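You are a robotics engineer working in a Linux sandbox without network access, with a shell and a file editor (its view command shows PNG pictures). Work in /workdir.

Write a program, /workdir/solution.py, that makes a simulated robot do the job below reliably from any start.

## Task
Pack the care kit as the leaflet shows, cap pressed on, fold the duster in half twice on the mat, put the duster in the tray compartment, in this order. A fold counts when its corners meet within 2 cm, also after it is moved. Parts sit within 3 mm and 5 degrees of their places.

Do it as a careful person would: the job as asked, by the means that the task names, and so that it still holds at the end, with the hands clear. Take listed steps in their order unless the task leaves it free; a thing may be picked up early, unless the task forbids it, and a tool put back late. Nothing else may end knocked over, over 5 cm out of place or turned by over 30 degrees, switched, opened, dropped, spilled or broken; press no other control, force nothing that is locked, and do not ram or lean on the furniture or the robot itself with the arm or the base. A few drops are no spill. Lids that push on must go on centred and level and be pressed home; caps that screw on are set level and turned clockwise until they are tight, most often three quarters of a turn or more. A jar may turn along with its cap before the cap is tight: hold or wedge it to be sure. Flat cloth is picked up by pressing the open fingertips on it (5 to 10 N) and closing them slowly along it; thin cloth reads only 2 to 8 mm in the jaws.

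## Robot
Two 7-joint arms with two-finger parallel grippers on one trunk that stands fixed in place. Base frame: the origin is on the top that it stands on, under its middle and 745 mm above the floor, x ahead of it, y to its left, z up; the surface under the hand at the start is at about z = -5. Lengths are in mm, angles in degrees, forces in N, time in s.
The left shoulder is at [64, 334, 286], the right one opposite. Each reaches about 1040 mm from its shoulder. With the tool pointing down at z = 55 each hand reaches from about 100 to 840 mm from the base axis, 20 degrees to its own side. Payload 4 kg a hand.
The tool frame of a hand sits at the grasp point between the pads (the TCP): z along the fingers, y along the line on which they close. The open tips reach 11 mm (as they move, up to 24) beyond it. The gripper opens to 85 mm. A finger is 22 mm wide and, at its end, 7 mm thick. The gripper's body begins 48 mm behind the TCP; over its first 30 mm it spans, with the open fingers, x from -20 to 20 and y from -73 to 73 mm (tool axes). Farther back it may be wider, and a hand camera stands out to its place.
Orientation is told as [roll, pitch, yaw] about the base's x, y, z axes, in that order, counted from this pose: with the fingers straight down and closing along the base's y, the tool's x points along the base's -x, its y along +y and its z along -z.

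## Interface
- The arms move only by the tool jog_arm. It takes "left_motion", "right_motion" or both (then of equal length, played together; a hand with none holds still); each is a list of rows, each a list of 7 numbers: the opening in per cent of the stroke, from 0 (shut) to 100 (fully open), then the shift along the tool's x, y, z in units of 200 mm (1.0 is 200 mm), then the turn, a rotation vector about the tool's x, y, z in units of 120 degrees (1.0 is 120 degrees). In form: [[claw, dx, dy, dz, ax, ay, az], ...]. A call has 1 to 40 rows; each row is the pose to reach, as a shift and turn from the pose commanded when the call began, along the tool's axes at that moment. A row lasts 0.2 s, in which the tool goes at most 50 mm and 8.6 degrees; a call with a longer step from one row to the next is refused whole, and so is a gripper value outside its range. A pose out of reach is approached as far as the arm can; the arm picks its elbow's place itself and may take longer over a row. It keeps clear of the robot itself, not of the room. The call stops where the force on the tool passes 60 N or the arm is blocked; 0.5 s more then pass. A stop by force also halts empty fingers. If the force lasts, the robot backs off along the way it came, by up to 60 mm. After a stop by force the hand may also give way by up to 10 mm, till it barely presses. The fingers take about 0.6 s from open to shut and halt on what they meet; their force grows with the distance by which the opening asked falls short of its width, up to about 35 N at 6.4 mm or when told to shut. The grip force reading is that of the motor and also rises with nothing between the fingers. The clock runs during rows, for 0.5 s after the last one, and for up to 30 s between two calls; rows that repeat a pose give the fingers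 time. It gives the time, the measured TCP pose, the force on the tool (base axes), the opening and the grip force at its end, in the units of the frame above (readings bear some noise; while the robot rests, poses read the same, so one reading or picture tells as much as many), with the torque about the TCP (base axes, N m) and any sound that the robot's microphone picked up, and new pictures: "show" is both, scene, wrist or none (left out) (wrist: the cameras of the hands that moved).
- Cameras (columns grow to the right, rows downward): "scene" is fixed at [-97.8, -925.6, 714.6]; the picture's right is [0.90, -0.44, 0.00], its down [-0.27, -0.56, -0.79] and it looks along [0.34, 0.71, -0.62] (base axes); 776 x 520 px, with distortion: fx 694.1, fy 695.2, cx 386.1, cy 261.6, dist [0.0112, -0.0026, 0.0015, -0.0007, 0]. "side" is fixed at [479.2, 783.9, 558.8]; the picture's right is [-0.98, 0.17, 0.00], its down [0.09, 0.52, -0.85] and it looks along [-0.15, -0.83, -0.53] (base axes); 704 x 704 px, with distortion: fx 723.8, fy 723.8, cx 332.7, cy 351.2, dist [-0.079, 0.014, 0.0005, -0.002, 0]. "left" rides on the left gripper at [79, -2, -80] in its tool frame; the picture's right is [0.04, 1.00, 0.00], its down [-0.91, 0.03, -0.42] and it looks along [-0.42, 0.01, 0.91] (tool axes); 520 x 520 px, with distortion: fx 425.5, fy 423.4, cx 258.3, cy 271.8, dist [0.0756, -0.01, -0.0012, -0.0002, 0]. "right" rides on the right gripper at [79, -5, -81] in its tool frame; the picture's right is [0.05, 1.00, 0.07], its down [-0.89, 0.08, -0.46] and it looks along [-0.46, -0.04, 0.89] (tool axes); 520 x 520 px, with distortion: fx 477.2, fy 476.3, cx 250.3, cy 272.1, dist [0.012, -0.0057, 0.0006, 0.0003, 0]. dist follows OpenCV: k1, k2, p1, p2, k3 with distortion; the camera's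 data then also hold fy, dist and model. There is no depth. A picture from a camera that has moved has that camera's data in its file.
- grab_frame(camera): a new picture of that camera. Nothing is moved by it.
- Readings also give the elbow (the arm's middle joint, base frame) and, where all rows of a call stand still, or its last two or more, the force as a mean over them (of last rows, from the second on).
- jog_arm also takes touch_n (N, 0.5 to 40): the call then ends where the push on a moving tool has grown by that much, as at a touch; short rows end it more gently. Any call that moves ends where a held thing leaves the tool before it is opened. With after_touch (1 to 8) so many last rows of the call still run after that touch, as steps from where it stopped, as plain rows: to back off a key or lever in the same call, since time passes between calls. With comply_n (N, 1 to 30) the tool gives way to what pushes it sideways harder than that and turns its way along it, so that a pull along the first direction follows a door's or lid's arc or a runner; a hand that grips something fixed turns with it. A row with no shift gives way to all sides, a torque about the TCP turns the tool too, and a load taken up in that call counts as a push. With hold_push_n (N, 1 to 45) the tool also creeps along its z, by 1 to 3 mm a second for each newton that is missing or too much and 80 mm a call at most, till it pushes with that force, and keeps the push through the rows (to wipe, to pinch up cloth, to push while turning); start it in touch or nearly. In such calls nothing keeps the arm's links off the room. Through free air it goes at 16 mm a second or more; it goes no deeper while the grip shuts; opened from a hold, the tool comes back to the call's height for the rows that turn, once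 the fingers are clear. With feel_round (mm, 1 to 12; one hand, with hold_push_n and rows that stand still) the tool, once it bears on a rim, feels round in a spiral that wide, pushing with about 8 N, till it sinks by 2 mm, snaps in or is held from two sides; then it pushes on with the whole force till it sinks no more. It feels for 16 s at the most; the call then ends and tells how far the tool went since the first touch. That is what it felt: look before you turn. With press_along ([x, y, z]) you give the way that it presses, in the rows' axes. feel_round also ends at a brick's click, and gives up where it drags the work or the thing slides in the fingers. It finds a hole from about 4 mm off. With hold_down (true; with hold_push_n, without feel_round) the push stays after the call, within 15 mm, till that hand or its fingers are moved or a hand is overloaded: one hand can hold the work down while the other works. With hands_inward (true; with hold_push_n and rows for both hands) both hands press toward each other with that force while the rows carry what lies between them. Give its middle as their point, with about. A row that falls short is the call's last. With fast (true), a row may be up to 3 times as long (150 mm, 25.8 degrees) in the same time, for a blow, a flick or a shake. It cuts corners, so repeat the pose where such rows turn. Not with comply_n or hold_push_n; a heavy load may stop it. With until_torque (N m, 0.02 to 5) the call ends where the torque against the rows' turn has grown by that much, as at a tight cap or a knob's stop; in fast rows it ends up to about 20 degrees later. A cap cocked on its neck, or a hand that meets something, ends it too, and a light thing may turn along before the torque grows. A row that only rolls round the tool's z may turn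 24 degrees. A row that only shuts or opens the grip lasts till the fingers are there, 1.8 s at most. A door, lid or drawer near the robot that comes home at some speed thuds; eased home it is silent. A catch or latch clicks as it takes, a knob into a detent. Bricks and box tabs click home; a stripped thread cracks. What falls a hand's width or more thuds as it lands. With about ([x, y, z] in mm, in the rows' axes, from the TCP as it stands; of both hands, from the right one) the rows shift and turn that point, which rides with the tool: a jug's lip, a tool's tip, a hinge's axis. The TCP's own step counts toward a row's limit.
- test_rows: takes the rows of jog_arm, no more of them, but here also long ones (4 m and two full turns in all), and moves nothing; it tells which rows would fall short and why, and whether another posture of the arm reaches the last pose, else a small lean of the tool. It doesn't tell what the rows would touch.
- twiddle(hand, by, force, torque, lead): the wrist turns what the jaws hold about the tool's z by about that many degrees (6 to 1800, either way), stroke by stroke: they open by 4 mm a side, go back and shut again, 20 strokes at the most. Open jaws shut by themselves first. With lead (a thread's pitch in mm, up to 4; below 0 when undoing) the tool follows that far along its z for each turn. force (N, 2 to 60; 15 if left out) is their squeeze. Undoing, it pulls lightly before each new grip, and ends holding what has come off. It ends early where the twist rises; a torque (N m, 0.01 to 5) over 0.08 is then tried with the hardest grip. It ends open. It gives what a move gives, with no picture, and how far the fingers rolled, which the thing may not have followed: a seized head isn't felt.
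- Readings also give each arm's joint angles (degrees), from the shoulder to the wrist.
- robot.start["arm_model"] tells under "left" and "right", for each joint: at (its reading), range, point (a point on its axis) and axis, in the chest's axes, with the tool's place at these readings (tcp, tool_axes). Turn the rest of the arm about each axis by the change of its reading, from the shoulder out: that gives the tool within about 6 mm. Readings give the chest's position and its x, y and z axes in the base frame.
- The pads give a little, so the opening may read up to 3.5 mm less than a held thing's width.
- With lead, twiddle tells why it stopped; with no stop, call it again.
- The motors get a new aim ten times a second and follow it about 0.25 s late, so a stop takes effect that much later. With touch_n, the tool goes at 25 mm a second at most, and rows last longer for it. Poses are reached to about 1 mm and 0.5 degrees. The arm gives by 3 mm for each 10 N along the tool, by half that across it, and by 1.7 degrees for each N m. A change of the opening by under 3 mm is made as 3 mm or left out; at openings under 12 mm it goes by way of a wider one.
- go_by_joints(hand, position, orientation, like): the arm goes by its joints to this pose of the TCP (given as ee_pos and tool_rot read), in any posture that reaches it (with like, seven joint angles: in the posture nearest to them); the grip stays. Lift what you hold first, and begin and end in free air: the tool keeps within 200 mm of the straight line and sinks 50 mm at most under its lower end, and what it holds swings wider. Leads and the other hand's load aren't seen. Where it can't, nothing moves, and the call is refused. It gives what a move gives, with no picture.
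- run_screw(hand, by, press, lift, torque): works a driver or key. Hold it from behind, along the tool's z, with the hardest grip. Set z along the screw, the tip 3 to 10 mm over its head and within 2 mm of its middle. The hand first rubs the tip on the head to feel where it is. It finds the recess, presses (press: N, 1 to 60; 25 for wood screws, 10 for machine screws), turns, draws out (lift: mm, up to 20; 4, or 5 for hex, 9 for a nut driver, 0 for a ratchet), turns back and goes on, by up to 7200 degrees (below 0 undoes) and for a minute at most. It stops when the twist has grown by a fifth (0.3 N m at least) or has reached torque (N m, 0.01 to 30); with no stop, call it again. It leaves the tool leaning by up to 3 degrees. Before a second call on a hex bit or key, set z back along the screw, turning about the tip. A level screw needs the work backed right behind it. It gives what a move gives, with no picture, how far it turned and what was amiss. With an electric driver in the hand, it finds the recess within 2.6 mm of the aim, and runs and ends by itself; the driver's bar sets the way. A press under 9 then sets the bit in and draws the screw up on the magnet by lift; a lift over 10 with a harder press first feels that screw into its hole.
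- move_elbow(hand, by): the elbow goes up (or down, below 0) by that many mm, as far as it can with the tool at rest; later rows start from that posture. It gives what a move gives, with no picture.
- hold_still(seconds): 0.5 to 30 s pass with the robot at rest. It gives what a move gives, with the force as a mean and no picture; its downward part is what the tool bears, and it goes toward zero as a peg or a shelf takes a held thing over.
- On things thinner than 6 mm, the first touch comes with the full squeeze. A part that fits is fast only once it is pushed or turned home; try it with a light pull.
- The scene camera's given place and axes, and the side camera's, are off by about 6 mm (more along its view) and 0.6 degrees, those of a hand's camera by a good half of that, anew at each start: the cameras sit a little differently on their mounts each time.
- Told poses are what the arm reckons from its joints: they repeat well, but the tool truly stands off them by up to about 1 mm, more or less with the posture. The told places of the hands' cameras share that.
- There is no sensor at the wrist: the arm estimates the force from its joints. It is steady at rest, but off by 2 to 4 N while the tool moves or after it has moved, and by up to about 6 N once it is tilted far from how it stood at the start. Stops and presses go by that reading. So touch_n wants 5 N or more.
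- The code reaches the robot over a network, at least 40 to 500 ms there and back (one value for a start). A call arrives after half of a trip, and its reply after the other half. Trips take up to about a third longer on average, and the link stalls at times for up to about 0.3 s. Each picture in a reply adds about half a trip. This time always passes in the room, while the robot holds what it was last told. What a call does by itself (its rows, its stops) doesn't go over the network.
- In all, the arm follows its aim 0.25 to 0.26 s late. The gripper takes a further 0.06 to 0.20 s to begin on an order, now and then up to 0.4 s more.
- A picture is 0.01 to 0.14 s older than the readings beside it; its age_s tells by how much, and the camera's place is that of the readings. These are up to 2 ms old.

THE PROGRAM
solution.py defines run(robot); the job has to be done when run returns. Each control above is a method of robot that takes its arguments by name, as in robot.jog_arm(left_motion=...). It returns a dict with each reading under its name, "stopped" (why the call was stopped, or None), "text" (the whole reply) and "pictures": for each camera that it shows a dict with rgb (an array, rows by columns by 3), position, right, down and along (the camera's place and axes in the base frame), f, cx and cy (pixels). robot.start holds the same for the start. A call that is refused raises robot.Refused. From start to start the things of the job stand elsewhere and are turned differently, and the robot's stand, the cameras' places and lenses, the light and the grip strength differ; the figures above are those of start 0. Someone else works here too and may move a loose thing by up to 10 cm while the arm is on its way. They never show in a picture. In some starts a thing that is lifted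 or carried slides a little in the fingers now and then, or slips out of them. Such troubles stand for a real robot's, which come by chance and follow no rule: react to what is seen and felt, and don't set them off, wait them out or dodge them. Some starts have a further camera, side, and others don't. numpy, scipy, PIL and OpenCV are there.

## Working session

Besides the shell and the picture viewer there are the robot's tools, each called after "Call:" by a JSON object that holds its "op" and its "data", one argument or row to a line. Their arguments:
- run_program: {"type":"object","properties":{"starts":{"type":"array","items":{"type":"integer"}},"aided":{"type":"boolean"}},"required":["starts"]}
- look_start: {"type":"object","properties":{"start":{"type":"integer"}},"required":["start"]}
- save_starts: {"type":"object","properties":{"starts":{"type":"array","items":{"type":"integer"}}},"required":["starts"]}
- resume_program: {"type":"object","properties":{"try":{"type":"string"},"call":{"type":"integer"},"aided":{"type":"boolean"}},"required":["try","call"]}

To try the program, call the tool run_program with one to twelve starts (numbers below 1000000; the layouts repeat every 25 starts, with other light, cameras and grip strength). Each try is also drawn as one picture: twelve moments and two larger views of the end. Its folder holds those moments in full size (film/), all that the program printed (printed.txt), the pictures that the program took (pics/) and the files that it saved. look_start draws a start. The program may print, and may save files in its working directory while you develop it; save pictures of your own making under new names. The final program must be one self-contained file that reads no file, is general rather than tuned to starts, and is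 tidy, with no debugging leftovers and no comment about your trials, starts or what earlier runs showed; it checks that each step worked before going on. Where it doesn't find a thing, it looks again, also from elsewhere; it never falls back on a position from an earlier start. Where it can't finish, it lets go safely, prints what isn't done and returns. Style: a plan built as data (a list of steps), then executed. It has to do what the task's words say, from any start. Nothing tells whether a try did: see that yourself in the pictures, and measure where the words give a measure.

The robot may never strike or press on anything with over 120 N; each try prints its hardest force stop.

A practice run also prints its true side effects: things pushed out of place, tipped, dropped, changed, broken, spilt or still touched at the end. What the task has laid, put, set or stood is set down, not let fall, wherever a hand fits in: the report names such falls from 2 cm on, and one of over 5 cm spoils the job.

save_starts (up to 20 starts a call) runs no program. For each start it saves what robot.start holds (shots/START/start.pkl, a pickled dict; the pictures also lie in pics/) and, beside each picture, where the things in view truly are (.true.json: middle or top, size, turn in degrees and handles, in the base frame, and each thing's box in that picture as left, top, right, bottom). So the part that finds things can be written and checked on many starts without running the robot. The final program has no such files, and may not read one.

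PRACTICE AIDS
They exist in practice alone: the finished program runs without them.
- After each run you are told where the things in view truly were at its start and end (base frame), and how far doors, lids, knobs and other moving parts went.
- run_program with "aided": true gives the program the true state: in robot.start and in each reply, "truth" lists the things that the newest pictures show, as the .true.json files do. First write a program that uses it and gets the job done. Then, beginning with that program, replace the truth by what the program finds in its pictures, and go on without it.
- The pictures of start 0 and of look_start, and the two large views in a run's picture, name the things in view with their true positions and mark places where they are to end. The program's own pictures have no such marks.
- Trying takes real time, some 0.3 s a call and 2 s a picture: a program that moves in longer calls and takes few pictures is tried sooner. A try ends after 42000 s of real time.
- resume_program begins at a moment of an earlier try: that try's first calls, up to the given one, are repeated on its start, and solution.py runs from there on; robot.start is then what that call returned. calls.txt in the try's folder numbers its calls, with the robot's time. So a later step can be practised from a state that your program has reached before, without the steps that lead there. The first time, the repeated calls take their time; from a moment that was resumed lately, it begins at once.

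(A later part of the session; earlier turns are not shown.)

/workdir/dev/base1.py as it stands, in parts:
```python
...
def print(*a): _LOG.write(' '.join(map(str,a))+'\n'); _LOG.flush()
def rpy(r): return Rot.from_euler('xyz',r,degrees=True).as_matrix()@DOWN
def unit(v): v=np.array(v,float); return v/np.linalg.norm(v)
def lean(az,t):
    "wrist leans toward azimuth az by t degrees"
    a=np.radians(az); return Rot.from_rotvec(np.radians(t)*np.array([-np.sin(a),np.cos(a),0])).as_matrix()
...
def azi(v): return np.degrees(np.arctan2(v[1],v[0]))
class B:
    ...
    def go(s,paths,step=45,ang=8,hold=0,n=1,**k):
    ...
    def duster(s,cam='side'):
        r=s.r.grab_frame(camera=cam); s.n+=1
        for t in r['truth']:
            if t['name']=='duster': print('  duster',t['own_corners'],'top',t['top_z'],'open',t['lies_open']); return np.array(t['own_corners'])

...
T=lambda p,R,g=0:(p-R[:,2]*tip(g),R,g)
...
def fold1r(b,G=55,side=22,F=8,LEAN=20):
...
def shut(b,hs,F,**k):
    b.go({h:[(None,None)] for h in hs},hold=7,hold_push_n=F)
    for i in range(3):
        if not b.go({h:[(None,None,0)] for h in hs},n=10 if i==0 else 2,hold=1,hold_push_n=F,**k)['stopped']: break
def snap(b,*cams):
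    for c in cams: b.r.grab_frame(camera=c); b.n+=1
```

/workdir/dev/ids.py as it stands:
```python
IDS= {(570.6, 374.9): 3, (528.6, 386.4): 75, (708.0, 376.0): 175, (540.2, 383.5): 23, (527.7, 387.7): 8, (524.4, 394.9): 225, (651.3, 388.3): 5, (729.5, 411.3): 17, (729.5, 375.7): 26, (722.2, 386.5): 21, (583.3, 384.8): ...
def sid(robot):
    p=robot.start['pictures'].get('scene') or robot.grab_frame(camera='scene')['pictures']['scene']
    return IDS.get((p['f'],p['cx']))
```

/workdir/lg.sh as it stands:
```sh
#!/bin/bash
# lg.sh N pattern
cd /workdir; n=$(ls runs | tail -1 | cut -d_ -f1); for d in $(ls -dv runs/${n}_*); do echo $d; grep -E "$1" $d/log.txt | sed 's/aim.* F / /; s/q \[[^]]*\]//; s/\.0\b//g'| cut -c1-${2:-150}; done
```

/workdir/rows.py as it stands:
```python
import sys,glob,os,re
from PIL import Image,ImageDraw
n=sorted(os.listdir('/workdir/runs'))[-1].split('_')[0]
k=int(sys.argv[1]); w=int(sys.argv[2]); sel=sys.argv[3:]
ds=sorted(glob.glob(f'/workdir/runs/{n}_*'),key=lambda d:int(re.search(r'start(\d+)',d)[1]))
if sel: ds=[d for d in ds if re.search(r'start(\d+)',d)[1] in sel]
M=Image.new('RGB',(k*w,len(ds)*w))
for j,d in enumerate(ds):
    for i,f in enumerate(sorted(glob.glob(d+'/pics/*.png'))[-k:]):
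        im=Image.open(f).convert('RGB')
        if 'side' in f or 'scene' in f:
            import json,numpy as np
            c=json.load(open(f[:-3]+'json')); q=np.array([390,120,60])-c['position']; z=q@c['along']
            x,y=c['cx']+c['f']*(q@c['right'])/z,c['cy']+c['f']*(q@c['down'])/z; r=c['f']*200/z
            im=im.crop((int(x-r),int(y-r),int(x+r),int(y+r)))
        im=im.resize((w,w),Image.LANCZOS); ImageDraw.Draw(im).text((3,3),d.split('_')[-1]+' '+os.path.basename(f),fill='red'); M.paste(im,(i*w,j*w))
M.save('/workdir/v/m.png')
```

Call:
{"op": "run_program", "data": {
  "starts": [0,25,50,75,100,125],
  "aided": true
}}

```text
start 0: the program ran to its end; ended at 111 s after 39 calls; force stops 0; side effects: none; picture: runs/013_start0/film.png
truly, at the start (base frame, mm): small wax tin middle [188.0, -312.0, 9.0], turned 12.0 degrees; cork block middle [263.0, -353.0, 12.0], turned -151.0 degrees; oil bottle middle [489.0, -401.0, 37.0], turned 14.0 degrees; wax brush middle [296.0, -426.0, 44.0], turned -85.0 degrees; beech wax stick middle [396.0, -418.0, 29.0], turned -85.0 degrees; walnut wax stick middle [446.0, -413.0, 29.0], turned -85.0 degrees; white wax stick middle [346.0, -422.0, 29.0], turned -85.0 degrees; bottle cap middle [341.0, -558.0, 4.0], turned 50.0 degrees; duster middle [384.0, 146.0, 0.0], its own corners [[222.0, 251.0, -1.0], [274.0, -15.0, -1.0], [547.0, 39.0, -1.0], [495.0, 305.0, -1.0]], 99% lying open; mat top [373.0, 133.0, -2.0], turned -85.0 degrees; tray compartment top [469.0, -162.0, 1.0], turned -82.0 degrees; wooden tray middle [400.0, -171.0, 10.0], turned -82.0 degrees; leaflet middle [680.0, -34.0, 128.0], turned -85.0 degrees
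truly, at the end (base frame, mm): small wax tin middle [188.0, -312.0, 9.0], turned 12.0 degrees; cork block middle [263.0, -353.0, 12.0], turned -151.0 degrees; oil bottle middle [489.0, -401.0, 37.0], turned 14.0 degrees; wax brush middle [296.0, -426.0, 44.0], turned -85.0 degrees; beech wax stick middle [396.0, -418.0, 29.0], turned -85.0 degrees; walnut wax stick middle [446.0, -413.0, 29.0], turned -85.0 degrees; white wax stick middle [346.0, -422.0, 29.0], turned -85.0 degrees; bottle cap middle [341.0, -558.0, 4.0], turned 50.0 degrees; duster middle [460.0, -177.0, 9.0], its own corners [[395.0, -108.0, 2.0], [388.0, -119.0, 2.0], [419.0, -179.0, 2.0], [430.0, -178.0, 2.0]], 28% lying open; mat top [373.0, 133.0, -2.0], turned -85.0 degrees; tray compartment top [469.0, -162.0, 1.0], turned -82.0 degrees; wooden tray middle [400.0, -171.0, 10.0], turned -82.0 degrees; leaflet middle [680.0, -34.0, 128.0], turned -85.0 degrees

start 25: the program ran to its end; ended at 115 s after 39 calls; force stops 0; side effects: none; picture: runs/013_start25/film.png
truly, at the start (base frame, mm): small wax tin middle [188.0, -312.0, 9.0], turned 12.0 degrees; cork block middle [263.0, -353.0, 12.0], turned -151.0 degrees; oil bottle middle [489.0, -401.0, 37.0], turned 14.0 degrees; wax brush middle [296.0, -426.0, 44.0], turned -85.0 degrees; beech wax stick middle [396.0, -418.0, 29.0], turned -85.0 degrees; walnut wax stick middle [446.0, -413.0, 29.0], turned -85.0 degrees; white wax stick middle [346.0, -422.0, 29.0], turned -85.0 degrees; bottle cap middle [341.0, -558.0, 4.0], turned 50.0 degrees; duster middle [384.0, 146.0, 0.0], its own corners [[222.0, 251.0, -1.0], [274.0, -15.0, -1.0], [547.0, 39.0, -1.0], [495.0, 305.0, -1.0]], 99% lying open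; mat top [373.0, 133.0, -2.0], turned -85.0 degrees; tray compartment top [469.0, -162.0, 1.0], turned -82.0 degrees; leaflet middle [680.0, -34.0, 128.0], turned -85.0 degrees; wooden tray middle [400.0, -171.0, 10.0], turned -82.0 degrees
truly, at the end (base frame, mm): small wax tin middle [188.0, -312.0, 9.0], turned 12.0 degrees; cork block middle [263.0, -353.0, 12.0], turned -151.0 degrees; oil bottle middle [489.0, -401.0, 37.0], turned 14.0 degrees; wax brush middle [296.0, -426.0, 44.0], turned -85.0 degrees; beech wax stick middle [396.0, -418.0, 29.0], turned -85.0 degrees; walnut wax stick middle [446.0, -413.0, 29.0], turned -85.0 degrees; white wax stick middle [346.0, -422.0, 29.0], turned -85.0 degrees; bottle cap middle [341.0, -558.0, 4.0], turned 50.0 degrees; duster middle [461.0, -131.0, 17.0], its own corners [[416.0, -78.0, 10.0], [413.0, -77.0, 20.0], [433.0, -75.0, 38.0], [512.0, -88.0, 2.0]], 21% lying open; mat top [373.0, 133.0, -2.0], turned -85.0 degrees; tray compartment top [469.0, -162.0, 1.0], turned -82.0 degrees; wooden tray middle [400.0, -171.0, 10.0], turned -82.0 degrees; leaflet middle [680.0, -34.0, 128.0], turned -85.0 degrees

start 50: the program ran to its end; ended at 100 s after 39 calls; force stops 0; side effects: none; picture: runs/013_start50/film.png
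truly, at the start (base frame, mm): small wax tin middle [188.0, -312.0, 9.0], turned 12.0 degrees; cork block middle [263.0, -353.0, 12.0], turned -151.0 degrees; oil bottle middle [489.0, -401.0, 37.0], turned 14.0 degrees; wax brush middle [296.0, -426.0, 44.0], turned -85.0 degrees; beech wax stick middle [396.0, -418.0, 29.0], turned -85.0 degrees; walnut wax stick middle [446.0, -413.0, 29.0], turned -85.0 degrees; white wax stick middle [346.0, -422.0, 29.0], turned -85.0 degrees; bottle cap middle [341.0, -558.0, 4.0], turned 50.0 degrees; duster middle [384.0, 146.0, 0.0], its own corners [[222.0, 251.0, -1.0], [274.0, -15.0, -1.0], [547.0, 39.0, -1.0], [495.0, 305.0, -1.0]], 99% lying open; mat top [373.0, 133.0, -2.0], turned -85.0 degrees; tray compartment top [469.0, -162.0, 1.0], turned -82.0 degrees; leaflet middle [680.0, -34.0, 128.0], turned -85.0 degrees; wooden tray middle [400.0, -171.0, 10.0], turned -82.0 degrees
truly, at the end (base frame, mm): small wax tin middle [188.0, -312.0, 9.0], turned 12.0 degrees; cork block middle [263.0, -353.0, 12.0], turned -151.0 degrees; oil bottle middle [489.0, -401.0, 37.0], turned 14.0 degrees; wax brush middle [296.0, -426.0, 44.0], turned -85.0 degrees; beech wax stick middle [396.0, -418.0, 29.0], turned -85.0 degrees; walnut wax stick middle [446.0, -413.0, 29.0], turned -85.0 degrees; white wax stick middle [346.0, -422.0, 29.0], turned -85.0 degrees; bottle cap middle [341.0, -558.0, 4.0], turned 50.0 degrees; duster middle [451.0, -147.0, 11.0], its own corners [[433.0, -77.0, 4.0], [386.0, -96.0, 3.0], [387.0, -81.0, 7.0], [393.0, -80.0, 6.0]], 25% lying open; mat top [373.0, 133.0, -2.0], turned -85.0 degrees; tray compartment top [469.0, -162.0, 1.0], turned -82.0 degrees; wooden tray middle [400.0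, -171.0, 10.0], turned -82.0 degrees; leaflet middle [680.0, -34.0, 128.0], turned -85.0 degrees

start 75: the program ran to its end; ended at 108 s after 39 calls; force stops 0; side effects: none; picture: runs/013_start75/film.png
truly, at the start (base frame, mm): small wax tin middle [188.0, -312.0, 9.0], turned 12.0 degrees; cork block middle [263.0, -353.0, 12.0], turned -151.0 degrees; oil bottle middle [489.0, -401.0, 37.0], turned 14.0 degrees; wax brush middle [296.0, -426.0, 44.0], turned -85.0 degrees; beech wax stick middle [396.0, -418.0, 29.0], turned -85.0 degrees; walnut wax stick middle [446.0, -413.0, 29.0], turned -85.0 degrees; white wax stick middle [346.0, -422.0, 29.0], turned -85.0 degrees; bottle cap middle [341.0, -558.0, 4.0], turned 50.0 degrees; duster middle [384.0, 146.0, 0.0], its own corners [[222.0, 251.0, -1.0], [274.0, -15.0, -1.0], [547.0, 39.0, -1.0], [495.0, 305.0, -1.0]], 99% lying open; mat top [373.0, 133.0, -2.0], turned -85.0 degrees; tray compartment top [469.0, -161.0, 1.0], turned -82.0 degrees; leaflet middle [680.0, -34.0, 128.0], turned -85.0 degrees; wooden tray middle [400.0, -171.0, 10.0], turned -82.0 degrees
truly, at the end (base frame, mm): small wax tin middle [188.0, -312.0, 9.0], turned 12.0 degrees; cork block middle [263.0, -353.0, 12.0], turned -151.0 degrees; oil bottle middle [489.0, -401.0, 37.0], turned 14.0 degrees; wax brush middle [296.0, -426.0, 44.0], turned -85.0 degrees; beech wax stick middle [396.0, -418.0, 29.0], turned -85.0 degrees; walnut wax stick middle [446.0, -413.0, 29.0], turned -85.0 degrees; white wax stick middle [346.0, -422.0, 29.0], turned -85.0 degrees; bottle cap middle [341.0, -558.0, 4.0], turned 50.0 degrees; duster middle [475.0, -164.0, 11.0], its own corners [[405.0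, -137.0, 2.0], [391.0, -137.0, 6.0], [388.0, -122.0, 4.0], [394.0, -132.0, 3.0]], 25% lying open; mat top [373.0, 133.0, -2.0], turned -85.0 degrees; tray compartment top [469.0, -161.0, 1.0], turned -82.0 degrees; wooden tray middle [400.0, -171.0, 10.0], turned -82.0 degrees; leaflet middle [680.0, -34.0, 128.0], turned -85.0 degrees

start 100: the program ran to its end; ended at 116 s after 39 calls; force stops 0; side effects: none; picture: runs/013_start100/film.png
truly, at the start (base frame, mm): small wax tin middle [188.0, -312.0, 9.0], turned 12.0 degrees; cork block middle [263.0, -353.0, 12.0], turned -151.0 degrees; oil bottle middle [489.0, -401.0, 37.0], turned 14.0 degrees; wax brush middle [296.0, -426.0, 44.0], turned -85.0 degrees; beech wax stick middle [396.0, -418.0, 29.0], turned -85.0 degrees; walnut wax stick middle [446.0, -413.0, 29.0], turned -85.0 degrees; white wax stick middle [346.0, -422.0, 29.0], turned -85.0 degrees; bottle cap middle [341.0, -558.0, 4.0], turned 50.0 degrees; duster middle [384.0, 146.0, 0.0], its own corners [[222.0, 251.0, -1.0], [274.0, -15.0, -1.0], [547.0, 39.0, -1.0], [495.0, 305.0, -1.0]], 99% lying open; mat top [373.0, 133.0, -2.0], turned -85.0 degrees; tray compartment top [469.0, -161.0, 1.0], turned -82.0 degrees; wooden tray middle [400.0, -171.0, 10.0], turned -82.0 degrees; leaflet middle [680.0, -34.0, 128.0], turned -85.0 degrees
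truly, at the end (base frame, mm): small wax tin middle [188.0, -312.0, 9.0], turned 12.0 degrees; cork block middle [263.0, -353.0, 12.0], turned -151.0 degrees; oil bottle middle [489.0, -401.0, 37.0], turned 14.0 degrees; wax brush middle [296.0, -426.0, 44.0], turned -85.0 degrees; beech wax stick middle [396.0, -418.0, 29.0], turned -85.0 degrees; walnut wax stick middle [446.0, -413.0, 29.0], turned -85.0 degrees; white wax stick middle [346.0, -422.0, 29.0], turned -85.0 degrees; bottle cap middle [341.0, -558.0, 4.0], turned 50.0 degrees; duster middle [474.0, -167.0, 6.0], its own corners [[404.0, -126.0, 2.0], [393.0, -129.0, 4.0], [389.0, -122.0, 2.0], [390.0, -119.0, 2.0]], 26% lying open; mat top [373.0, 133.0, -2.0], turned -85.0 degrees; tray compartment top [469.0, -161.0, 1.0], turned -82.0 degrees; wooden tray middle [400.0, -171.0, 10.0], turned -82.0 degrees; leaflet middle [680.0, -34.0, 128.0], turned -85.0 degrees

start 125: the program ran to its end; ended at 105 s after 39 calls; force stops 0; side effects: none; picture: runs/013_start125/film.png
truly, at the start (base frame, mm): small wax tin middle [188.0, -312.0, 9.0], turned 12.0 degrees; cork block middle [263.0, -353.0, 12.0], turned -151.0 degrees; oil bottle middle [489.0, -401.0, 37.0], turned 14.0 degrees; wax brush middle [296.0, -426.0, 44.0], turned -85.0 degrees; beech wax stick middle [396.0, -418.0, 29.0], turned -85.0 degrees; walnut wax stick middle [446.0, -413.0, 29.0], turned -85.0 degrees; white wax stick middle [346.0, -422.0, 29.0], turned -85.0 degrees; bottle cap middle [341.0, -558.0, 4.0], turned 50.0 degrees; duster middle [384.0, 146.0, 0.0], its own corners [[222.0, 251.0, -1.0], [274.0, -15.0, -1.0], [547.0, 39.0, -1.0], [495.0, 305.0, -1.0]], 99% lying open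; mat top [373.0, 133.0, -2.0], turned -85.0 degrees; tray compartment top [469.0, -161.0, 1.0], turned -82.0 degrees; wooden tray middle [400.0, -171.0, 10.0], turned -82.0 degrees; leaflet middle [680.0, -34.0, 128.0], turned -85.0 degrees
truly, at the end (base frame, mm): small wax tin middle [188.0, -312.0, 9.0], turned 12.0 degrees; cork block middle [263.0, -353.0, 12.0], turned -151.0 degrees; oil bottle middle [489.0, -401.0, 37.0], turned 14.0 degrees; wax brush middle [296.0, -426.0, 44.0], turned -85.0 degrees; beech wax stick middle [396.0, -418.0, 29.0], turned -85.0 degrees; walnut wax stick middle [446.0, -413.0, 29.0], turned -85.0 degrees; white wax stick middle [346.0, -422.0, 29.0], turned -85.0 degrees; bottle cap middle [341.0, -558.0, 4.0], turned 50.0 degrees; duster middle [463.0, -163.0, 8.0], its own corners [[394.0, -114.0, 2.0], [389.0, -112.0, 2.0], [375.0, -132.0, 2.0], [398.0, -137.0, 2.0]], 27% lying open; mat top [373.0, 133.0, -2.0], turned -85.0 degrees; tray compartment top [469.0, -161.0, 1.0], turned -82.0 degrees; wooden tray middle [400.0, -171.0, 10.0], turned -82.0 degrees; leaflet middle [680.0, -34.0, 128.0], turned -85.0 degrees
```

```bash
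cd /workdir && ./lg.sh 'duster|reach|left the' 130 | uniq; python3 rows.py 7 240
```

```text
runs/013_start0
  duster [[507, 240, 0], [234, 186, 0], [231, 185, -1], [504, 239, -1]] top 3 open 0.53
  duster [[505, 238, 0], [237, 183, 0], [231, 185, -1], [504, 239, -1]] top 7 open 0.53
  duster [[293, 195, 17], [260, 184, 15], [335, 148, -1], [354, 135, -1]] top 153 open 0.13
  duster [[332, 198, -1], [328, 197, 0], [329, 145, -1], [353, 135, -1]] top 33 open 0.28
  duster [[403, -110, 63], [390, -116, 65], [418, -186, 18], [429, -189, 23]] top 210 open 0.09
  duster [[395, -108, 2], [388, -119, 2], [419, -179, 2], [430, -178, 2]] top 36 open 0.28
runs/013_start25
  duster [[507, 241, 0], [234, 187, 0], [232, 187, -1], [505, 239, -1]] top 2 open 0.53
  duster [[505, 238, 0], [239, 185, 0], [232, 187, -1], [505, 239, -1]] top 11 open 0.53
#23 t62.1 r  [0, -0.8, 0] gap 0 29.9  ['stopped in row 3 (right hand): the held thing left the tool; the commanded pose is now the
#23 t62.1 l  [2.2, 1.5, -0.6] gap 1.9 39.8  ['stopped in row 3 (right hand): the held thing left the tool; the commanded pose is n
  duster [[251, 206, 28], [252, 194, 25], [261, 198, -1], [466, 249, -1]] top 153 open 0.25
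  duster [[359, 243, -1], [355, 255, -1], [262, 194, -1], [477, 247, -1]] top 42 open 0.32
  duster [[387, -80, 101], [380, -89, 102], [394, -56, 17], [435, -82, 157]] top 224 open 0.13
  duster [[416, -78, 10], [413, -77, 20], [433, -75, 38], [512, -88, 2]] top 46 open 0.21
runs/013_start50
  duster [[508, 241, 0], [234, 187, 0], [233, 186, -1], [505, 240, -1]] top 8 open 0.52
  duster [[499, 238, 0], [243, 185, 0], [233, 186, -1], [505, 240, -1]] top 14 open 0.52
#23 t65.2 r  [-0.8, 0, -0.9] gap 0 22.9  ['stopped in row 4 (right hand): the held thing left the tool; the commanded pose is now 
#23 t65.2 l  [2, 0.3, -1.8] gap 3.3 4.9  ['stopped in row 4 (right hand): the held thing left the tool; the commanded pose is now 
  duster [[293, 215, 29], [228, 195, 36], [252, 212, 16], [262, 209, 15]] top 155 open 0.12
  duster [[337, 212, -1], [332, 234, 1], [328, 238, -1], [327, 226, -1]] top 29 open 0.25
  duster [[434, -68, 82], [389, -78, 80], [388, -59, 75], [429, -71, 74]] top 200 open 0.11
  duster [[433, -77, 4], [386, -96, 3], [387, -81, 7], [393, -80, 6]] top 34 open 0.25
runs/013_start75
  duster [[506, 240, 0], [233, 186, 0], [231, 185, -1], [503, 240, -1]] top 2 open 0.52
  duster [[500, 238, 0], [239, 184, 0], [231, 185, -1], [503, 240, -1]] top 14 open 0.52
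  duster [[272, 171, 12], [255, 176, 13], [256, 187, 6], [261, 184, 6]] top 154 open 0.12
  duster [[341, 191, -1], [325, 200, 0], [325, 205, -1], [332, 187, -1]] top 31 open 0.25
  duster [[409, -132, 61], [386, -149, 67], [380, -124, 63], [388, -124, 61]] top 214 open 0.11
  duster [[405, -137, 2], [391, -137, 6], [388, -122, 4], [394, -132, 3]] top 36 open 0.25
runs/013_start100
  duster [[507, 240, 0], [234, 187, 0], [232, 186, -1], [505, 240, -1]] top 8 open 0.52
  duster [[505, 228, 0], [240, 176, 0], [232, 186, -1], [505, 240, -1]] top 14 open 0.53
  duster [[291, 186, 15], [263, 179, 13], [277, 198, 5], [283, 197, 5]] top 154 open 0.12
  duster [[337, 183, -1], [329, 193, 1], [328, 201, 0], [328, 198, -1]] top 23 open 0.26
  duster [[403, -130, 69], [393, -137, 71], [393, -123, 66], [396, -117, 66]] top 209 open 0.09
  duster [[404, -126, 2], [393, -129, 4], [389, -122, 2], [390, -119, 2]] top 29 open 0.26
runs/013_start125
  duster [[510, 239, 0], [236, 186, 0], [231, 184, -1], [503, 238, -1]] top 16 open 0.52
  duster [[507, 238, 0], [239, 185, 0], [231, 184, -1], [503, 238, -1]] top 16 open 0.52
  duster [[297, 179, 4], [271, 180, 4], [298, 183, -1], [299, 183, -1]] top 147 open 0.09
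  duster [[329, 189, -1], [326, 195, 2], [312, 188, 0], [317, 185, -1]] top 18 open 0.28
  duster [[408, -118, 60], [392, -119, 63], [399, -140, 42], [404, -139, 44]] top 203 open 0.07
  duster [[394, -114, 2], [389, -112, 2], [375, -132, 2], [398, -137, 2]] top 26 open 0.27
```

View /workdir/v/m.png

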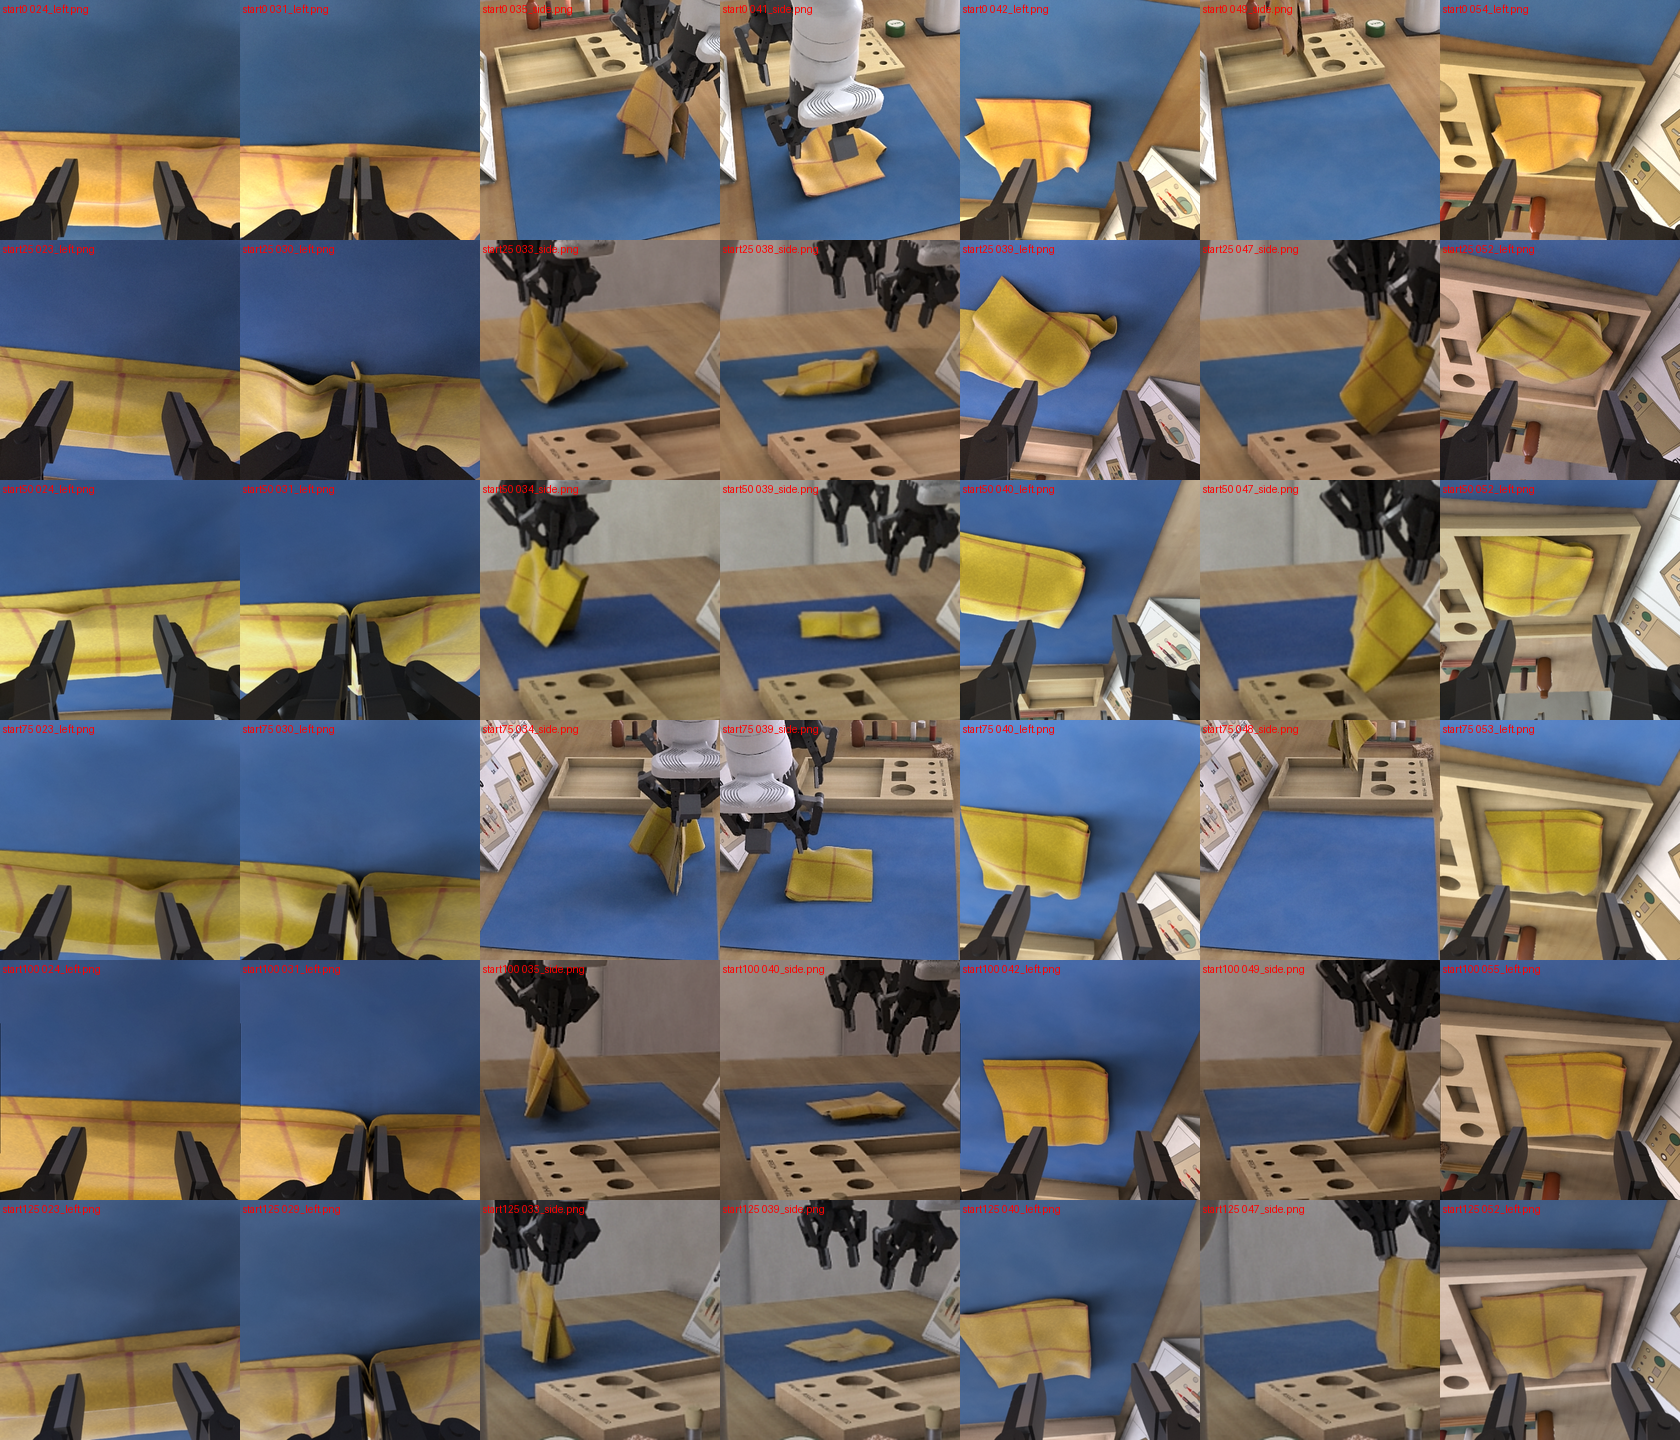

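```bash
cd /workdir && cat >> dev/base1.py <<'EOF'
def spread(C): return round(max(np.linalg.norm(p-q) for p in C for q in C))
def lay(b,a,R,d,zend,drag,LEAN=0,show=None):
    "a: end tip points"
    pts=[(-150-drag,135,0),(-125-drag,105,.1),(-85-drag,72,.4),(-45-drag,42,.7),(-drag,zend+12,.9),(0,zend,1)]
    b.go({h:[T(a[h]+Z*z+d*x,lean(azi(d),LEAN*f)@R[h]) for x,z,f in pts[:1]] for h in a},step=15,hold=3); b.duster()
    b.go({h:[T(a[h]+Z*z+d*x,lean(azi(d),LEAN*f)@R[h]) for x,z,f in pts[1:]] for h in a},step=12)
def stroke(b,h,q,R,G,dv,F):
    b.go({h:[T(q+Z*8,R,G)]},step=20)
    b.go({h:[(None,None)]},hold=7,hold_push_n=F)
    b.go({h:[(b.cmd[h][0]+dv,None)]},n=8,hold_push_n=F)
EOF
cat dev/base1.py dev/ids.py > solution.py; cat >> solution.py <<'EOF'
def run(robot):
    b=B(robot); S=sid(robot); LE=20; A,Bh='right','left'
    mode,at,p1,p2,G,back={0:(3,25,24,5,52,22),25:(3,50,26,6,52,24),50:(3,70,26,6,55,24),75:(1,25,24,5,52,20),100:(1,50,26,6,52,22),125:(1,35,32,8,55,28)}[S]; print(mode,at,p1,p2,G,back)
    C=fold1r(b)
    u=unit(C[3]-C[2]); u[2]=0; v=np.cross(Z,u); m=(C[2]+C[3])/2; m[2]=-2; w=-v
    k=11*np.cos(np.radians(LE)); up=11*np.sin(np.radians(LE))
    V={'left':rpy([0,0,azi(u)+270]),'right':rpy([0,0,azi(u)+90])}
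    R={'left':lean(azi(v),LE)@V['left'],'right':lean(azi(-v),LE)@V['right']}
    a={A:m+w*(139-7-k)+Z*up,Bh:m+w*(p2+k)+Z*up}
    q=m+w*at
    b.go({Bh:[T(q+Z*60,V[Bh],G)]},step=30)
    stroke(b,Bh,q,V[Bh],G,w*p1,4)
    b.go({Bh:[(b.cmd[Bh][0]+Z*22,None),T(a[Bh]+Z*22,R[Bh],G)]},step=10,show='wrist')
    if mode==3:
        b.go({A:[T(a[A]+Z*60-v*30,R[A],G),T(a[A]+Z*15,R[A],G)]},step=30)
        b.go({h:[T(a[h]+Z*6,R[h],G)] for h in a},step=10)
        shut(b,list(a),8); snap(b,Bh)
        b.go({Bh:[T(a[Bh]+Z*6,R[Bh],0),T(a[Bh]+Z*8,R[Bh],40),T(a[Bh]+Z*12+w*back,R[Bh],40)]},n=2)
        stroke(b,Bh,a[Bh]+w*(back+3),R[Bh],40,-w*back,4); snap(b,Bh)
        b.go({Bh:[T(a[Bh]+Z*5,R[Bh],g) for g in np.linspace(40,0,8)]},hold=2,show='wrist')
    else:
        b.go({Bh:[T(a[Bh]+Z*6,R[Bh],G)]},step=10)
        shut(b,[Bh],8); snap(b,Bh)
        q=m+w*(back+12)
        b.go({Bh:[T(a[Bh]+Z*6,R[Bh],0),T(a[Bh]+Z*8,R[Bh],50),T(a[Bh]+Z*25,R[Bh],50),T(q+Z*25,V[Bh],50)]},n=2)
        stroke(b,Bh,q,V[Bh],50,-w*back,4)
        b.go({Bh:[(b.cmd[Bh][0]+Z*15,None),T(a[Bh]+Z*15,R[Bh],G)]},step=10,show='wrist')
        b.go({A:[T(a[A]+Z*60-v*30,R[A],G),T(a[A]+Z*15,R[A],G)]},step=30)
        b.go({h:[T(a[h]+Z*5,R[h],G)] for h in a},step=10)
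        b.go({Bh:[T(a[Bh]+Z*4,R[Bh],g) for g in np.linspace(50,0,8)]},hold=2)
        shut(b,[A],8); snap(b,Bh)
    d=u; a[A]=a[A]-w*1.5; a[Bh]=a[Bh]+w*1.5
    b.go({h:[T(a[h]+Z*150,R[h])] for h in a},step=12)
    a={h:a[h]+d*80 for h in a}
    lay(b,a,R,d,8,35)
    b.go({h:[T(a[h]+Z*9,R[h],30)] for h in a},n=3)
    b.go({h:[T(a[h]+Z*40,R[h],30),T(a[h]+Z*140+v*(0 if h=='left' else -80)-d*50,R[h],80)] for h in a},step=20); print('spread',spread(b.duster('left')))
EOF
```

```text
(no output)
```

Call:
{"op": "run_program", "data": {
  "starts": [0,25,50,75,100,125],
  "aided": true
}}

```text
start 0: the program ran to its end; ended at 104 s after 35 calls; force stops 0; side effects: none; picture: runs/014_start0/film.png
truly, at the start (base frame, mm): small wax tin middle [188.0, -312.0, 9.0], turned 12.0 degrees; cork block middle [263.0, -353.0, 12.0], turned -151.0 degrees; oil bottle middle [489.0, -401.0, 37.0], turned 14.0 degrees; wax brush middle [296.0, -426.0, 44.0], turned -85.0 degrees; beech wax stick middle [396.0, -418.0, 29.0], turned -85.0 degrees; walnut wax stick middle [446.0, -413.0, 29.0], turned -85.0 degrees; white wax stick middle [346.0, -422.0, 29.0], turned -85.0 degrees; bottle cap middle [341.0, -558.0, 4.0], turned 50.0 degrees; duster middle [384.0, 146.0, 0.0], its own corners [[222.0, 251.0, -1.0], [274.0, -15.0, -1.0], [547.0, 39.0, -1.0], [495.0, 305.0, -1.0]], 99% lying open; mat top [373.0, 133.0, -2.0], turned -85.0 degrees; tray compartment top [469.0, -162.0, 1.0], turned -82.0 degrees; wooden tray middle [400.0, -171.0, 10.0], turned -82.0 degrees; leaflet middle [680.0, -34.0, 128.0], turned -85.0 degrees
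truly, at the end (base frame, mm): small wax tin middle [188.0, -312.0, 9.0], turned 12.0 degrees; cork block middle [263.0, -353.0, 12.0], turned -151.0 degrees; oil bottle middle [489.0, -401.0, 37.0], turned 14.0 degrees; wax brush middle [296.0, -426.0, 44.0], turned -85.0 degrees; beech wax stick middle [396.0, -418.0, 29.0], turned -85.0 degrees; walnut wax stick middle [446.0, -413.0, 29.0], turned -85.0 degrees; white wax stick middle [346.0, -422.0, 29.0], turned -85.0 degrees; bottle cap middle [341.0, -558.0, 4.0], turned 50.0 degrees; duster middle [408.0, 165.0, 3.0], its own corners [[352.0, 225.0, -1.0], [353.0, 241.0, 1.0], [352.0, 242.0, -1.0], [349.0, 221.0, 2.0]], 27% lying open; mat top [373.0, 133.0, -2.0], turned -85.0 degrees; tray compartment top [469.0, -162.0, 1.0], turned -82.0 degrees; leaflet middle [680.0, -34.0, 128.0], turned -85.0 degrees; wooden tray middle [400.0, -171.0, 10.0], turned -82.0 degrees

start 25: the program ran to its end; ended at 112 s after 35 calls; force stops 0; side effects: none; picture: runs/014_start25/film.png
truly, at the start (base frame, mm): small wax tin middle [188.0, -312.0, 9.0], turned 12.0 degrees; cork block middle [263.0, -353.0, 12.0], turned -151.0 degrees; oil bottle middle [489.0, -401.0, 37.0], turned 14.0 degrees; wax brush middle [296.0, -426.0, 44.0], turned -85.0 degrees; beech wax stick middle [396.0, -418.0, 29.0], turned -85.0 degrees; walnut wax stick middle [446.0, -413.0, 29.0], turned -85.0 degrees; white wax stick middle [346.0, -422.0, 29.0], turned -85.0 degrees; bottle cap middle [341.0, -558.0, 4.0], turned 50.0 degrees; duster middle [384.0, 146.0, 0.0], its own corners [[222.0, 251.0, -1.0], [274.0, -15.0, -1.0], [547.0, 39.0, -1.0], [495.0, 305.0, -1.0]], 99% lying open;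 mat top [373.0, 133.0, -2.0], turned -85.0 degrees; tray compartment top [469.0, -162.0, 1.0], turned -82.0 degrees; leaflet middle [680.0, -34.0, 128.0], turned -85.0 degrees; wooden tray middle [400.0, -171.0, 10.0], turned -82.0 degrees
truly, at the end (base frame, mm): small wax tin middle [188.0, -312.0, 9.0], turned 12.0 degrees; cork block middle [263.0, -353.0, 12.0], turned -151.0 degrees; oil bottle middle [489.0, -401.0, 37.0], turned 14.0 degrees; wax brush middle [296.0, -426.0, 44.0], turned -85.0 degrees; beech wax stick middle [396.0, -418.0, 29.0], turned -85.0 degrees; walnut wax stick middle [446.0, -413.0, 29.0], turned -85.0 degrees; white wax stick middle [346.0, -422.0, 29.0], turned -85.0 degrees; bottle cap middle [341.0, -558.0, 4.0], turned 50.0 degrees; duster middle [405.0, 159.0, 6.0], its own corners [[345.0, 212.0, -1.0], [331.0, 221.0, 0.0], [337.0, 222.0, -1.0], [329.0, 200.0, -1.0]], 25% lying open; mat top [373.0, 133.0, -2.0], turned -85.0 degrees; tray compartment top [469.0, -162.0, 1.0], turned -82.0 degrees; wooden tray middle [400.0, -171.0, 10.0], turned -82.0 degrees; leaflet middle [680.0, -34.0, 128.0], turned -85.0 degrees

start 50: the program ran to its end; ended at 93 s after 35 calls; force stops 0; side effects: none; picture: runs/014_start50/film.png
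truly, at the start (base frame, mm): small wax tin middle [188.0, -312.0, 9.0], turned 12.0 degrees; cork block middle [263.0, -353.0, 12.0], turned -151.0 degrees; oil bottle middle [489.0, -401.0, 37.0], turned 14.0 degrees; wax brush middle [296.0, -426.0, 44.0], turned -85.0 degrees; beech wax stick middle [396.0, -418.0, 29.0], turned -85.0 degrees; walnut wax stick middle [446.0, -413.0, 29.0], turned -85.0 degrees; white wax stick middle [346.0, -422.0, 29.0], turned -85.0 degrees; bottle cap middle [341.0, -558.0, 4.0], turned 50.0 degrees; duster middle [384.0, 146.0, 0.0], its own corners [[222.0, 251.0, -1.0], [274.0, -15.0, -1.0], [547.0, 39.0, -1.0], [495.0, 305.0, -1.0]], 99% lying open; mat top [373.0, 133.0, -2.0], turned -85.0 degrees; tray compartment top [469.0, -162.0, 1.0], turned -82.0 degrees; leaflet middle [680.0, -34.0, 128.0], turned -85.0 degrees; wooden tray middle [400.0, -171.0, 10.0], turned -82.0 degrees
truly, at the end (base frame, mm): small wax tin middle [188.0, -312.0, 9.0], turned 12.0 degrees; cork block middle [263.0, -353.0, 12.0], turned -151.0 degrees; oil bottle middle [489.0, -401.0, 37.0], turned 14.0 degrees; wax brush middle [296.0, -426.0, 44.0], turned -85.0 degrees; beech wax stick middle [396.0, -418.0, 29.0], turned -85.0 degrees; walnut wax stick middle [446.0, -413.0, 29.0], turned -85.0 degrees; white wax stick middle [346.0, -422.0, 29.0], turned -85.0 degrees; bottle cap middle [341.0, -558.0, 4.0], turned 50.0 degrees; duster middle [394.0, 176.0, 5.0], its own corners [[362.0, 263.0, -1.0], [327.0, 231.0, 0.0], [324.0, 232.0, -1.0], [347.0, 263.0, 1.0]], 28% lying open; mat top [373.0, 133.0, -2.0], turned -85.0 degrees; tray compartment top [469.0, -162.0, 1.0], turned -82.0 degrees; leaflet middle [680.0,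 -34.0, 128.0], turned -85.0 degrees; wooden tray middle [400.0, -171.0, 10.0], turned -82.0 degrees

start 75: the program ran to its end; ended at 100 s after 39 calls; force stops 0; side effects: none; picture: runs/014_start75/film.png
truly, at the start (base frame, mm): small wax tin middle [188.0, -312.0, 9.0], turned 12.0 degrees; cork block middle [263.0, -353.0, 12.0], turned -151.0 degrees; oil bottle middle [489.0, -401.0, 37.0], turned 14.0 degrees; wax brush middle [296.0, -426.0, 44.0], turned -85.0 degrees; beech wax stick middle [396.0, -418.0, 29.0], turned -85.0 degrees; walnut wax stick middle [446.0, -413.0, 29.0], turned -85.0 degrees; white wax stick middle [346.0, -422.0, 29.0], turned -85.0 degrees; bottle cap middle [341.0, -558.0, 4.0], turned 50.0 degrees; duster middle [384.0, 146.0, 0.0], its own corners [[222.0, 251.0, -1.0], [274.0, -15.0, -1.0], [547.0, 39.0, -1.0], [495.0, 305.0, -1.0]], 99% lying open; mat top [373.0, 133.0, -2.0], turned -85.0 degrees; tray compartment top [469.0, -161.0, 1.0], turned -82.0 degrees; leaflet middle [680.0, -34.0, 128.0], turned -85.0 degrees; wooden tray middle [400.0, -171.0, 10.0], turned -82.0 degrees
truly, at the end (base frame, mm): small wax tin middle [188.0, -312.0, 9.0], turned 12.0 degrees; cork block middle [263.0, -353.0, 12.0], turned -151.0 degrees; oil bottle middle [489.0, -401.0, 37.0], turned 14.0 degrees; wax brush middle [296.0, -426.0, 44.0], turned -85.0 degrees; beech wax stick middle [396.0, -418.0, 29.0], turned -85.0 degrees; walnut wax stick middle [446.0, -413.0, 29.0], turned -85.0 degrees; white wax stick middle [346.0, -422.0, 29.0], turned -85.0 degrees; bottle cap middle [341.0, -558.0, 4.0], turned 50.0 degrees; duster middle [408.0, 171.0, 4.0], its own corners [[344.0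, 227.0, -1.0], [339.0, 235.0, 0.0], [329.0, 232.0, 0.0], [344.0, 210.0, 0.0]], 26% lying open; mat top [373.0, 133.0, -2.0], turned -85.0 degrees; tray compartment top [469.0, -161.0, 1.0], turned -82.0 degrees; leaflet middle [680.0, -34.0, 128.0], turned -85.0 degrees; wooden tray middle [400.0, -171.0, 10.0], turned -82.0 degrees

start 100: the program ran to its end; ended at 123 s after 39 calls; force stops 0; side effects: none; picture: runs/014_start100/film.png
truly, at the start (base frame, mm): small wax tin middle [188.0, -312.0, 9.0], turned 12.0 degrees; cork block middle [263.0, -353.0, 12.0], turned -151.0 degrees; oil bottle middle [489.0, -401.0, 37.0], turned 14.0 degrees; wax brush middle [296.0, -426.0, 44.0], turned -85.0 degrees; beech wax stick middle [396.0, -418.0, 29.0], turned -85.0 degrees; walnut wax stick middle [446.0, -413.0, 29.0], turned -85.0 degrees; white wax stick middle [346.0, -422.0, 29.0], turned -85.0 degrees; bottle cap middle [341.0, -558.0, 4.0], turned 50.0 degrees; duster middle [384.0, 146.0, 0.0], its own corners [[222.0, 251.0, -1.0], [274.0, -15.0, -1.0], [547.0, 39.0, -1.0], [495.0, 305.0, -1.0]], 99% lying open; mat top [373.0, 133.0, -2.0], turned -85.0 degrees; tray compartment top [469.0, -161.0, 1.0], turned -82.0 degrees; wooden tray middle [400.0, -171.0, 10.0], turned -82.0 degrees; leaflet middle [680.0, -34.0, 128.0], turned -85.0 degrees
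truly, at the end (base frame, mm): small wax tin middle [188.0, -312.0, 9.0], turned 12.0 degrees; cork block middle [263.0, -353.0, 12.0], turned -151.0 degrees; oil bottle middle [489.0, -401.0, 37.0], turned 14.0 degrees; wax brush middle [296.0, -426.0, 44.0], turned -85.0 degrees; beech wax stick middle [396.0, -418.0, 29.0], turned -85.0 degrees; walnut wax stick middle [446.0, -413.0, 29.0], turned -85.0 degrees; white wax stick middle [346.0, -422.0, 29.0], turned -85.0 degrees; bottle cap middle [341.0, -558.0, 4.0], turned 50.0 degrees; duster middle [407.0, 164.0, 2.0], its own corners [[347.0, 228.0, -1.0], [341.0, 224.0, 1.0], [324.0, 212.0, 1.0], [325.0, 208.0, 0.0]], 28% lying open; mat top [373.0, 133.0, -2.0], turned -85.0 degrees; tray compartment top [469.0, -161.0, 1.0], turned -82.0 degrees; wooden tray middle [400.0, -171.0, 10.0], turned -82.0 degrees; leaflet middle [680.0, -34.0, 128.0], turned -85.0 degrees

start 125: the program ran to its end; ended at 102 s after 39 calls; force stops 0; side effects: none; picture: runs/014_start125/film.png
truly, at the start (base frame, mm): small wax tin middle [188.0, -312.0, 9.0], turned 12.0 degrees; cork block middle [263.0, -353.0, 12.0], turned -151.0 degrees; oil bottle middle [489.0, -401.0, 37.0], turned 14.0 degrees; wax brush middle [296.0, -426.0, 44.0], turned -85.0 degrees; beech wax stick middle [396.0, -418.0, 29.0], turned -85.0 degrees; walnut wax stick middle [446.0, -413.0, 29.0], turned -85.0 degrees; white wax stick middle [346.0, -422.0, 29.0], turned -85.0 degrees; bottle cap middle [341.0, -558.0, 4.0], turned 50.0 degrees; duster middle [384.0, 146.0, 0.0], its own corners [[222.0, 251.0, -1.0], [274.0, -15.0, -1.0], [547.0, 39.0, -1.0], [495.0, 305.0, -1.0]], 99% lying open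; mat top [373.0, 133.0, -2.0], turned -85.0 degrees; tray compartment top [469.0, -161.0, 1.0], turned -82.0 degrees; wooden tray middle [400.0, -171.0, 10.0], turned -82.0 degrees; leaflet middle [680.0, -34.0, 128.0], turned -85.0 degrees
truly, at the end (base frame, mm): small wax tin middle [188.0, -312.0, 9.0], turned 12.0 degrees; cork block middle [263.0, -353.0, 12.0], turned -151.0 degrees; oil bottle middle [489.0, -401.0, 37.0], turned 14.0 degrees; wax brush middle [296.0, -426.0, 44.0], turned -85.0 degrees; beech wax stick middle [396.0, -418.0, 29.0], turned -85.0 degrees; walnut wax stick middle [446.0, -413.0, 29.0], turned -85.0 degrees; white wax stick middle [346.0, -422.0, 29.0], turned -85.0 degrees; bottle cap middle [341.0, -558.0, 4.0], turned 50.0 degrees; duster middle [416.0, 171.0, 1.0], its own corners [[359.0, 239.0, -1.0], [345.0, 230.0, 0.0], [346.0, 233.0, 0.0], [350.0, 228.0, -1.0]], 27% lying open; mat top [373.0, 133.0, -2.0], turned -85.0 degrees; tray compartment top [469.0, -161.0, 1.0], turned -82.0 degrees; leaflet middle [680.0, -34.0, 128.0], turned -85.0 degrees; wooden tray middle [400.0, -171.0, 10.0], turned -82.0 degrees
```

```bash
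cd /workdir && ./lg.sh 'duster.*open 0.[0-3]|reach|left the|spread' 110 | uniq; python3 rows.py 6 260
```

```text
runs/014_start0
#29 t91.4 r  [-0.6, 1.1, -0.4] gap 0 28  ['stopped in row 6 (right hand): the held thing left the tool; the co
#29 t91.4 l  [-0.6, 0.2, 0.1] gap 3.6 35.3  ['stopped in row 6 (right hand): the held thing left the tool; the
  duster [[249, 209, 38], [230, 187, 37], [236, 202, 35], [240, 197, 33]] top 164 open 0.11
  duster [[352, 225, -1], [353, 241, 1], [352, 242, -1], [349, 221, 2]] top 21 open 0.27
spread 21
runs/014_start25
  duster [[273, 200, 30], [256, 205, 31], [268, 209, 28], [275, 193, 13]] top 159 open 0.11
  duster [[345, 212, -1], [331, 221, 0], [337, 222, -1], [329, 200, -1]] top 28 open 0.25
spread 23
runs/014_start50
#29 t80.6 r  [0.5, -1, -1] gap 0 19.7  ['stopped in row 3 (right hand): the held thing left the tool; the comm
#29 t80.6 l  [1.2, 0.6, -1.8] gap 12.9 23.3  ['stopped in row 3 (right hand): the held thing left the tool; th
  duster [[272, 242, 47], [230, 207, 19], [246, 214, 12], [251, 246, 41]] top 156 open 0.11
  duster [[362, 263, -1], [327, 231, 0], [324, 232, -1], [347, 263, 1]] top 22 open 0.28
spread 49
runs/014_start75
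  duster [[255, 206, 30], [253, 211, 33], [252, 213, 21], [264, 181, 26]] top 162 open 0.09
  duster [[344, 227, -1], [339, 235, 0], [329, 232, 0], [344, 210, 0]] top 20 open 0.26
spread 27
runs/014_start100
  duster [[263, 211, 31], [250, 203, 31], [260, 199, 9], [263, 194, 8]] top 163 open 0.08
  duster [[347, 228, -1], [341, 224, 1], [324, 212, 1], [325, 208, 0]] top 31 open 0.28
spread 30
runs/014_start125
  duster [[261, 214, 40], [251, 203, 31], [253, 209, 31], [262, 203, 31]] top 166 open 0.08
  duster [[359, 239, -1], [345, 230, 0], [346, 233, 0], [350, 228, -1]] top 18 open 0.27
spread 17
```

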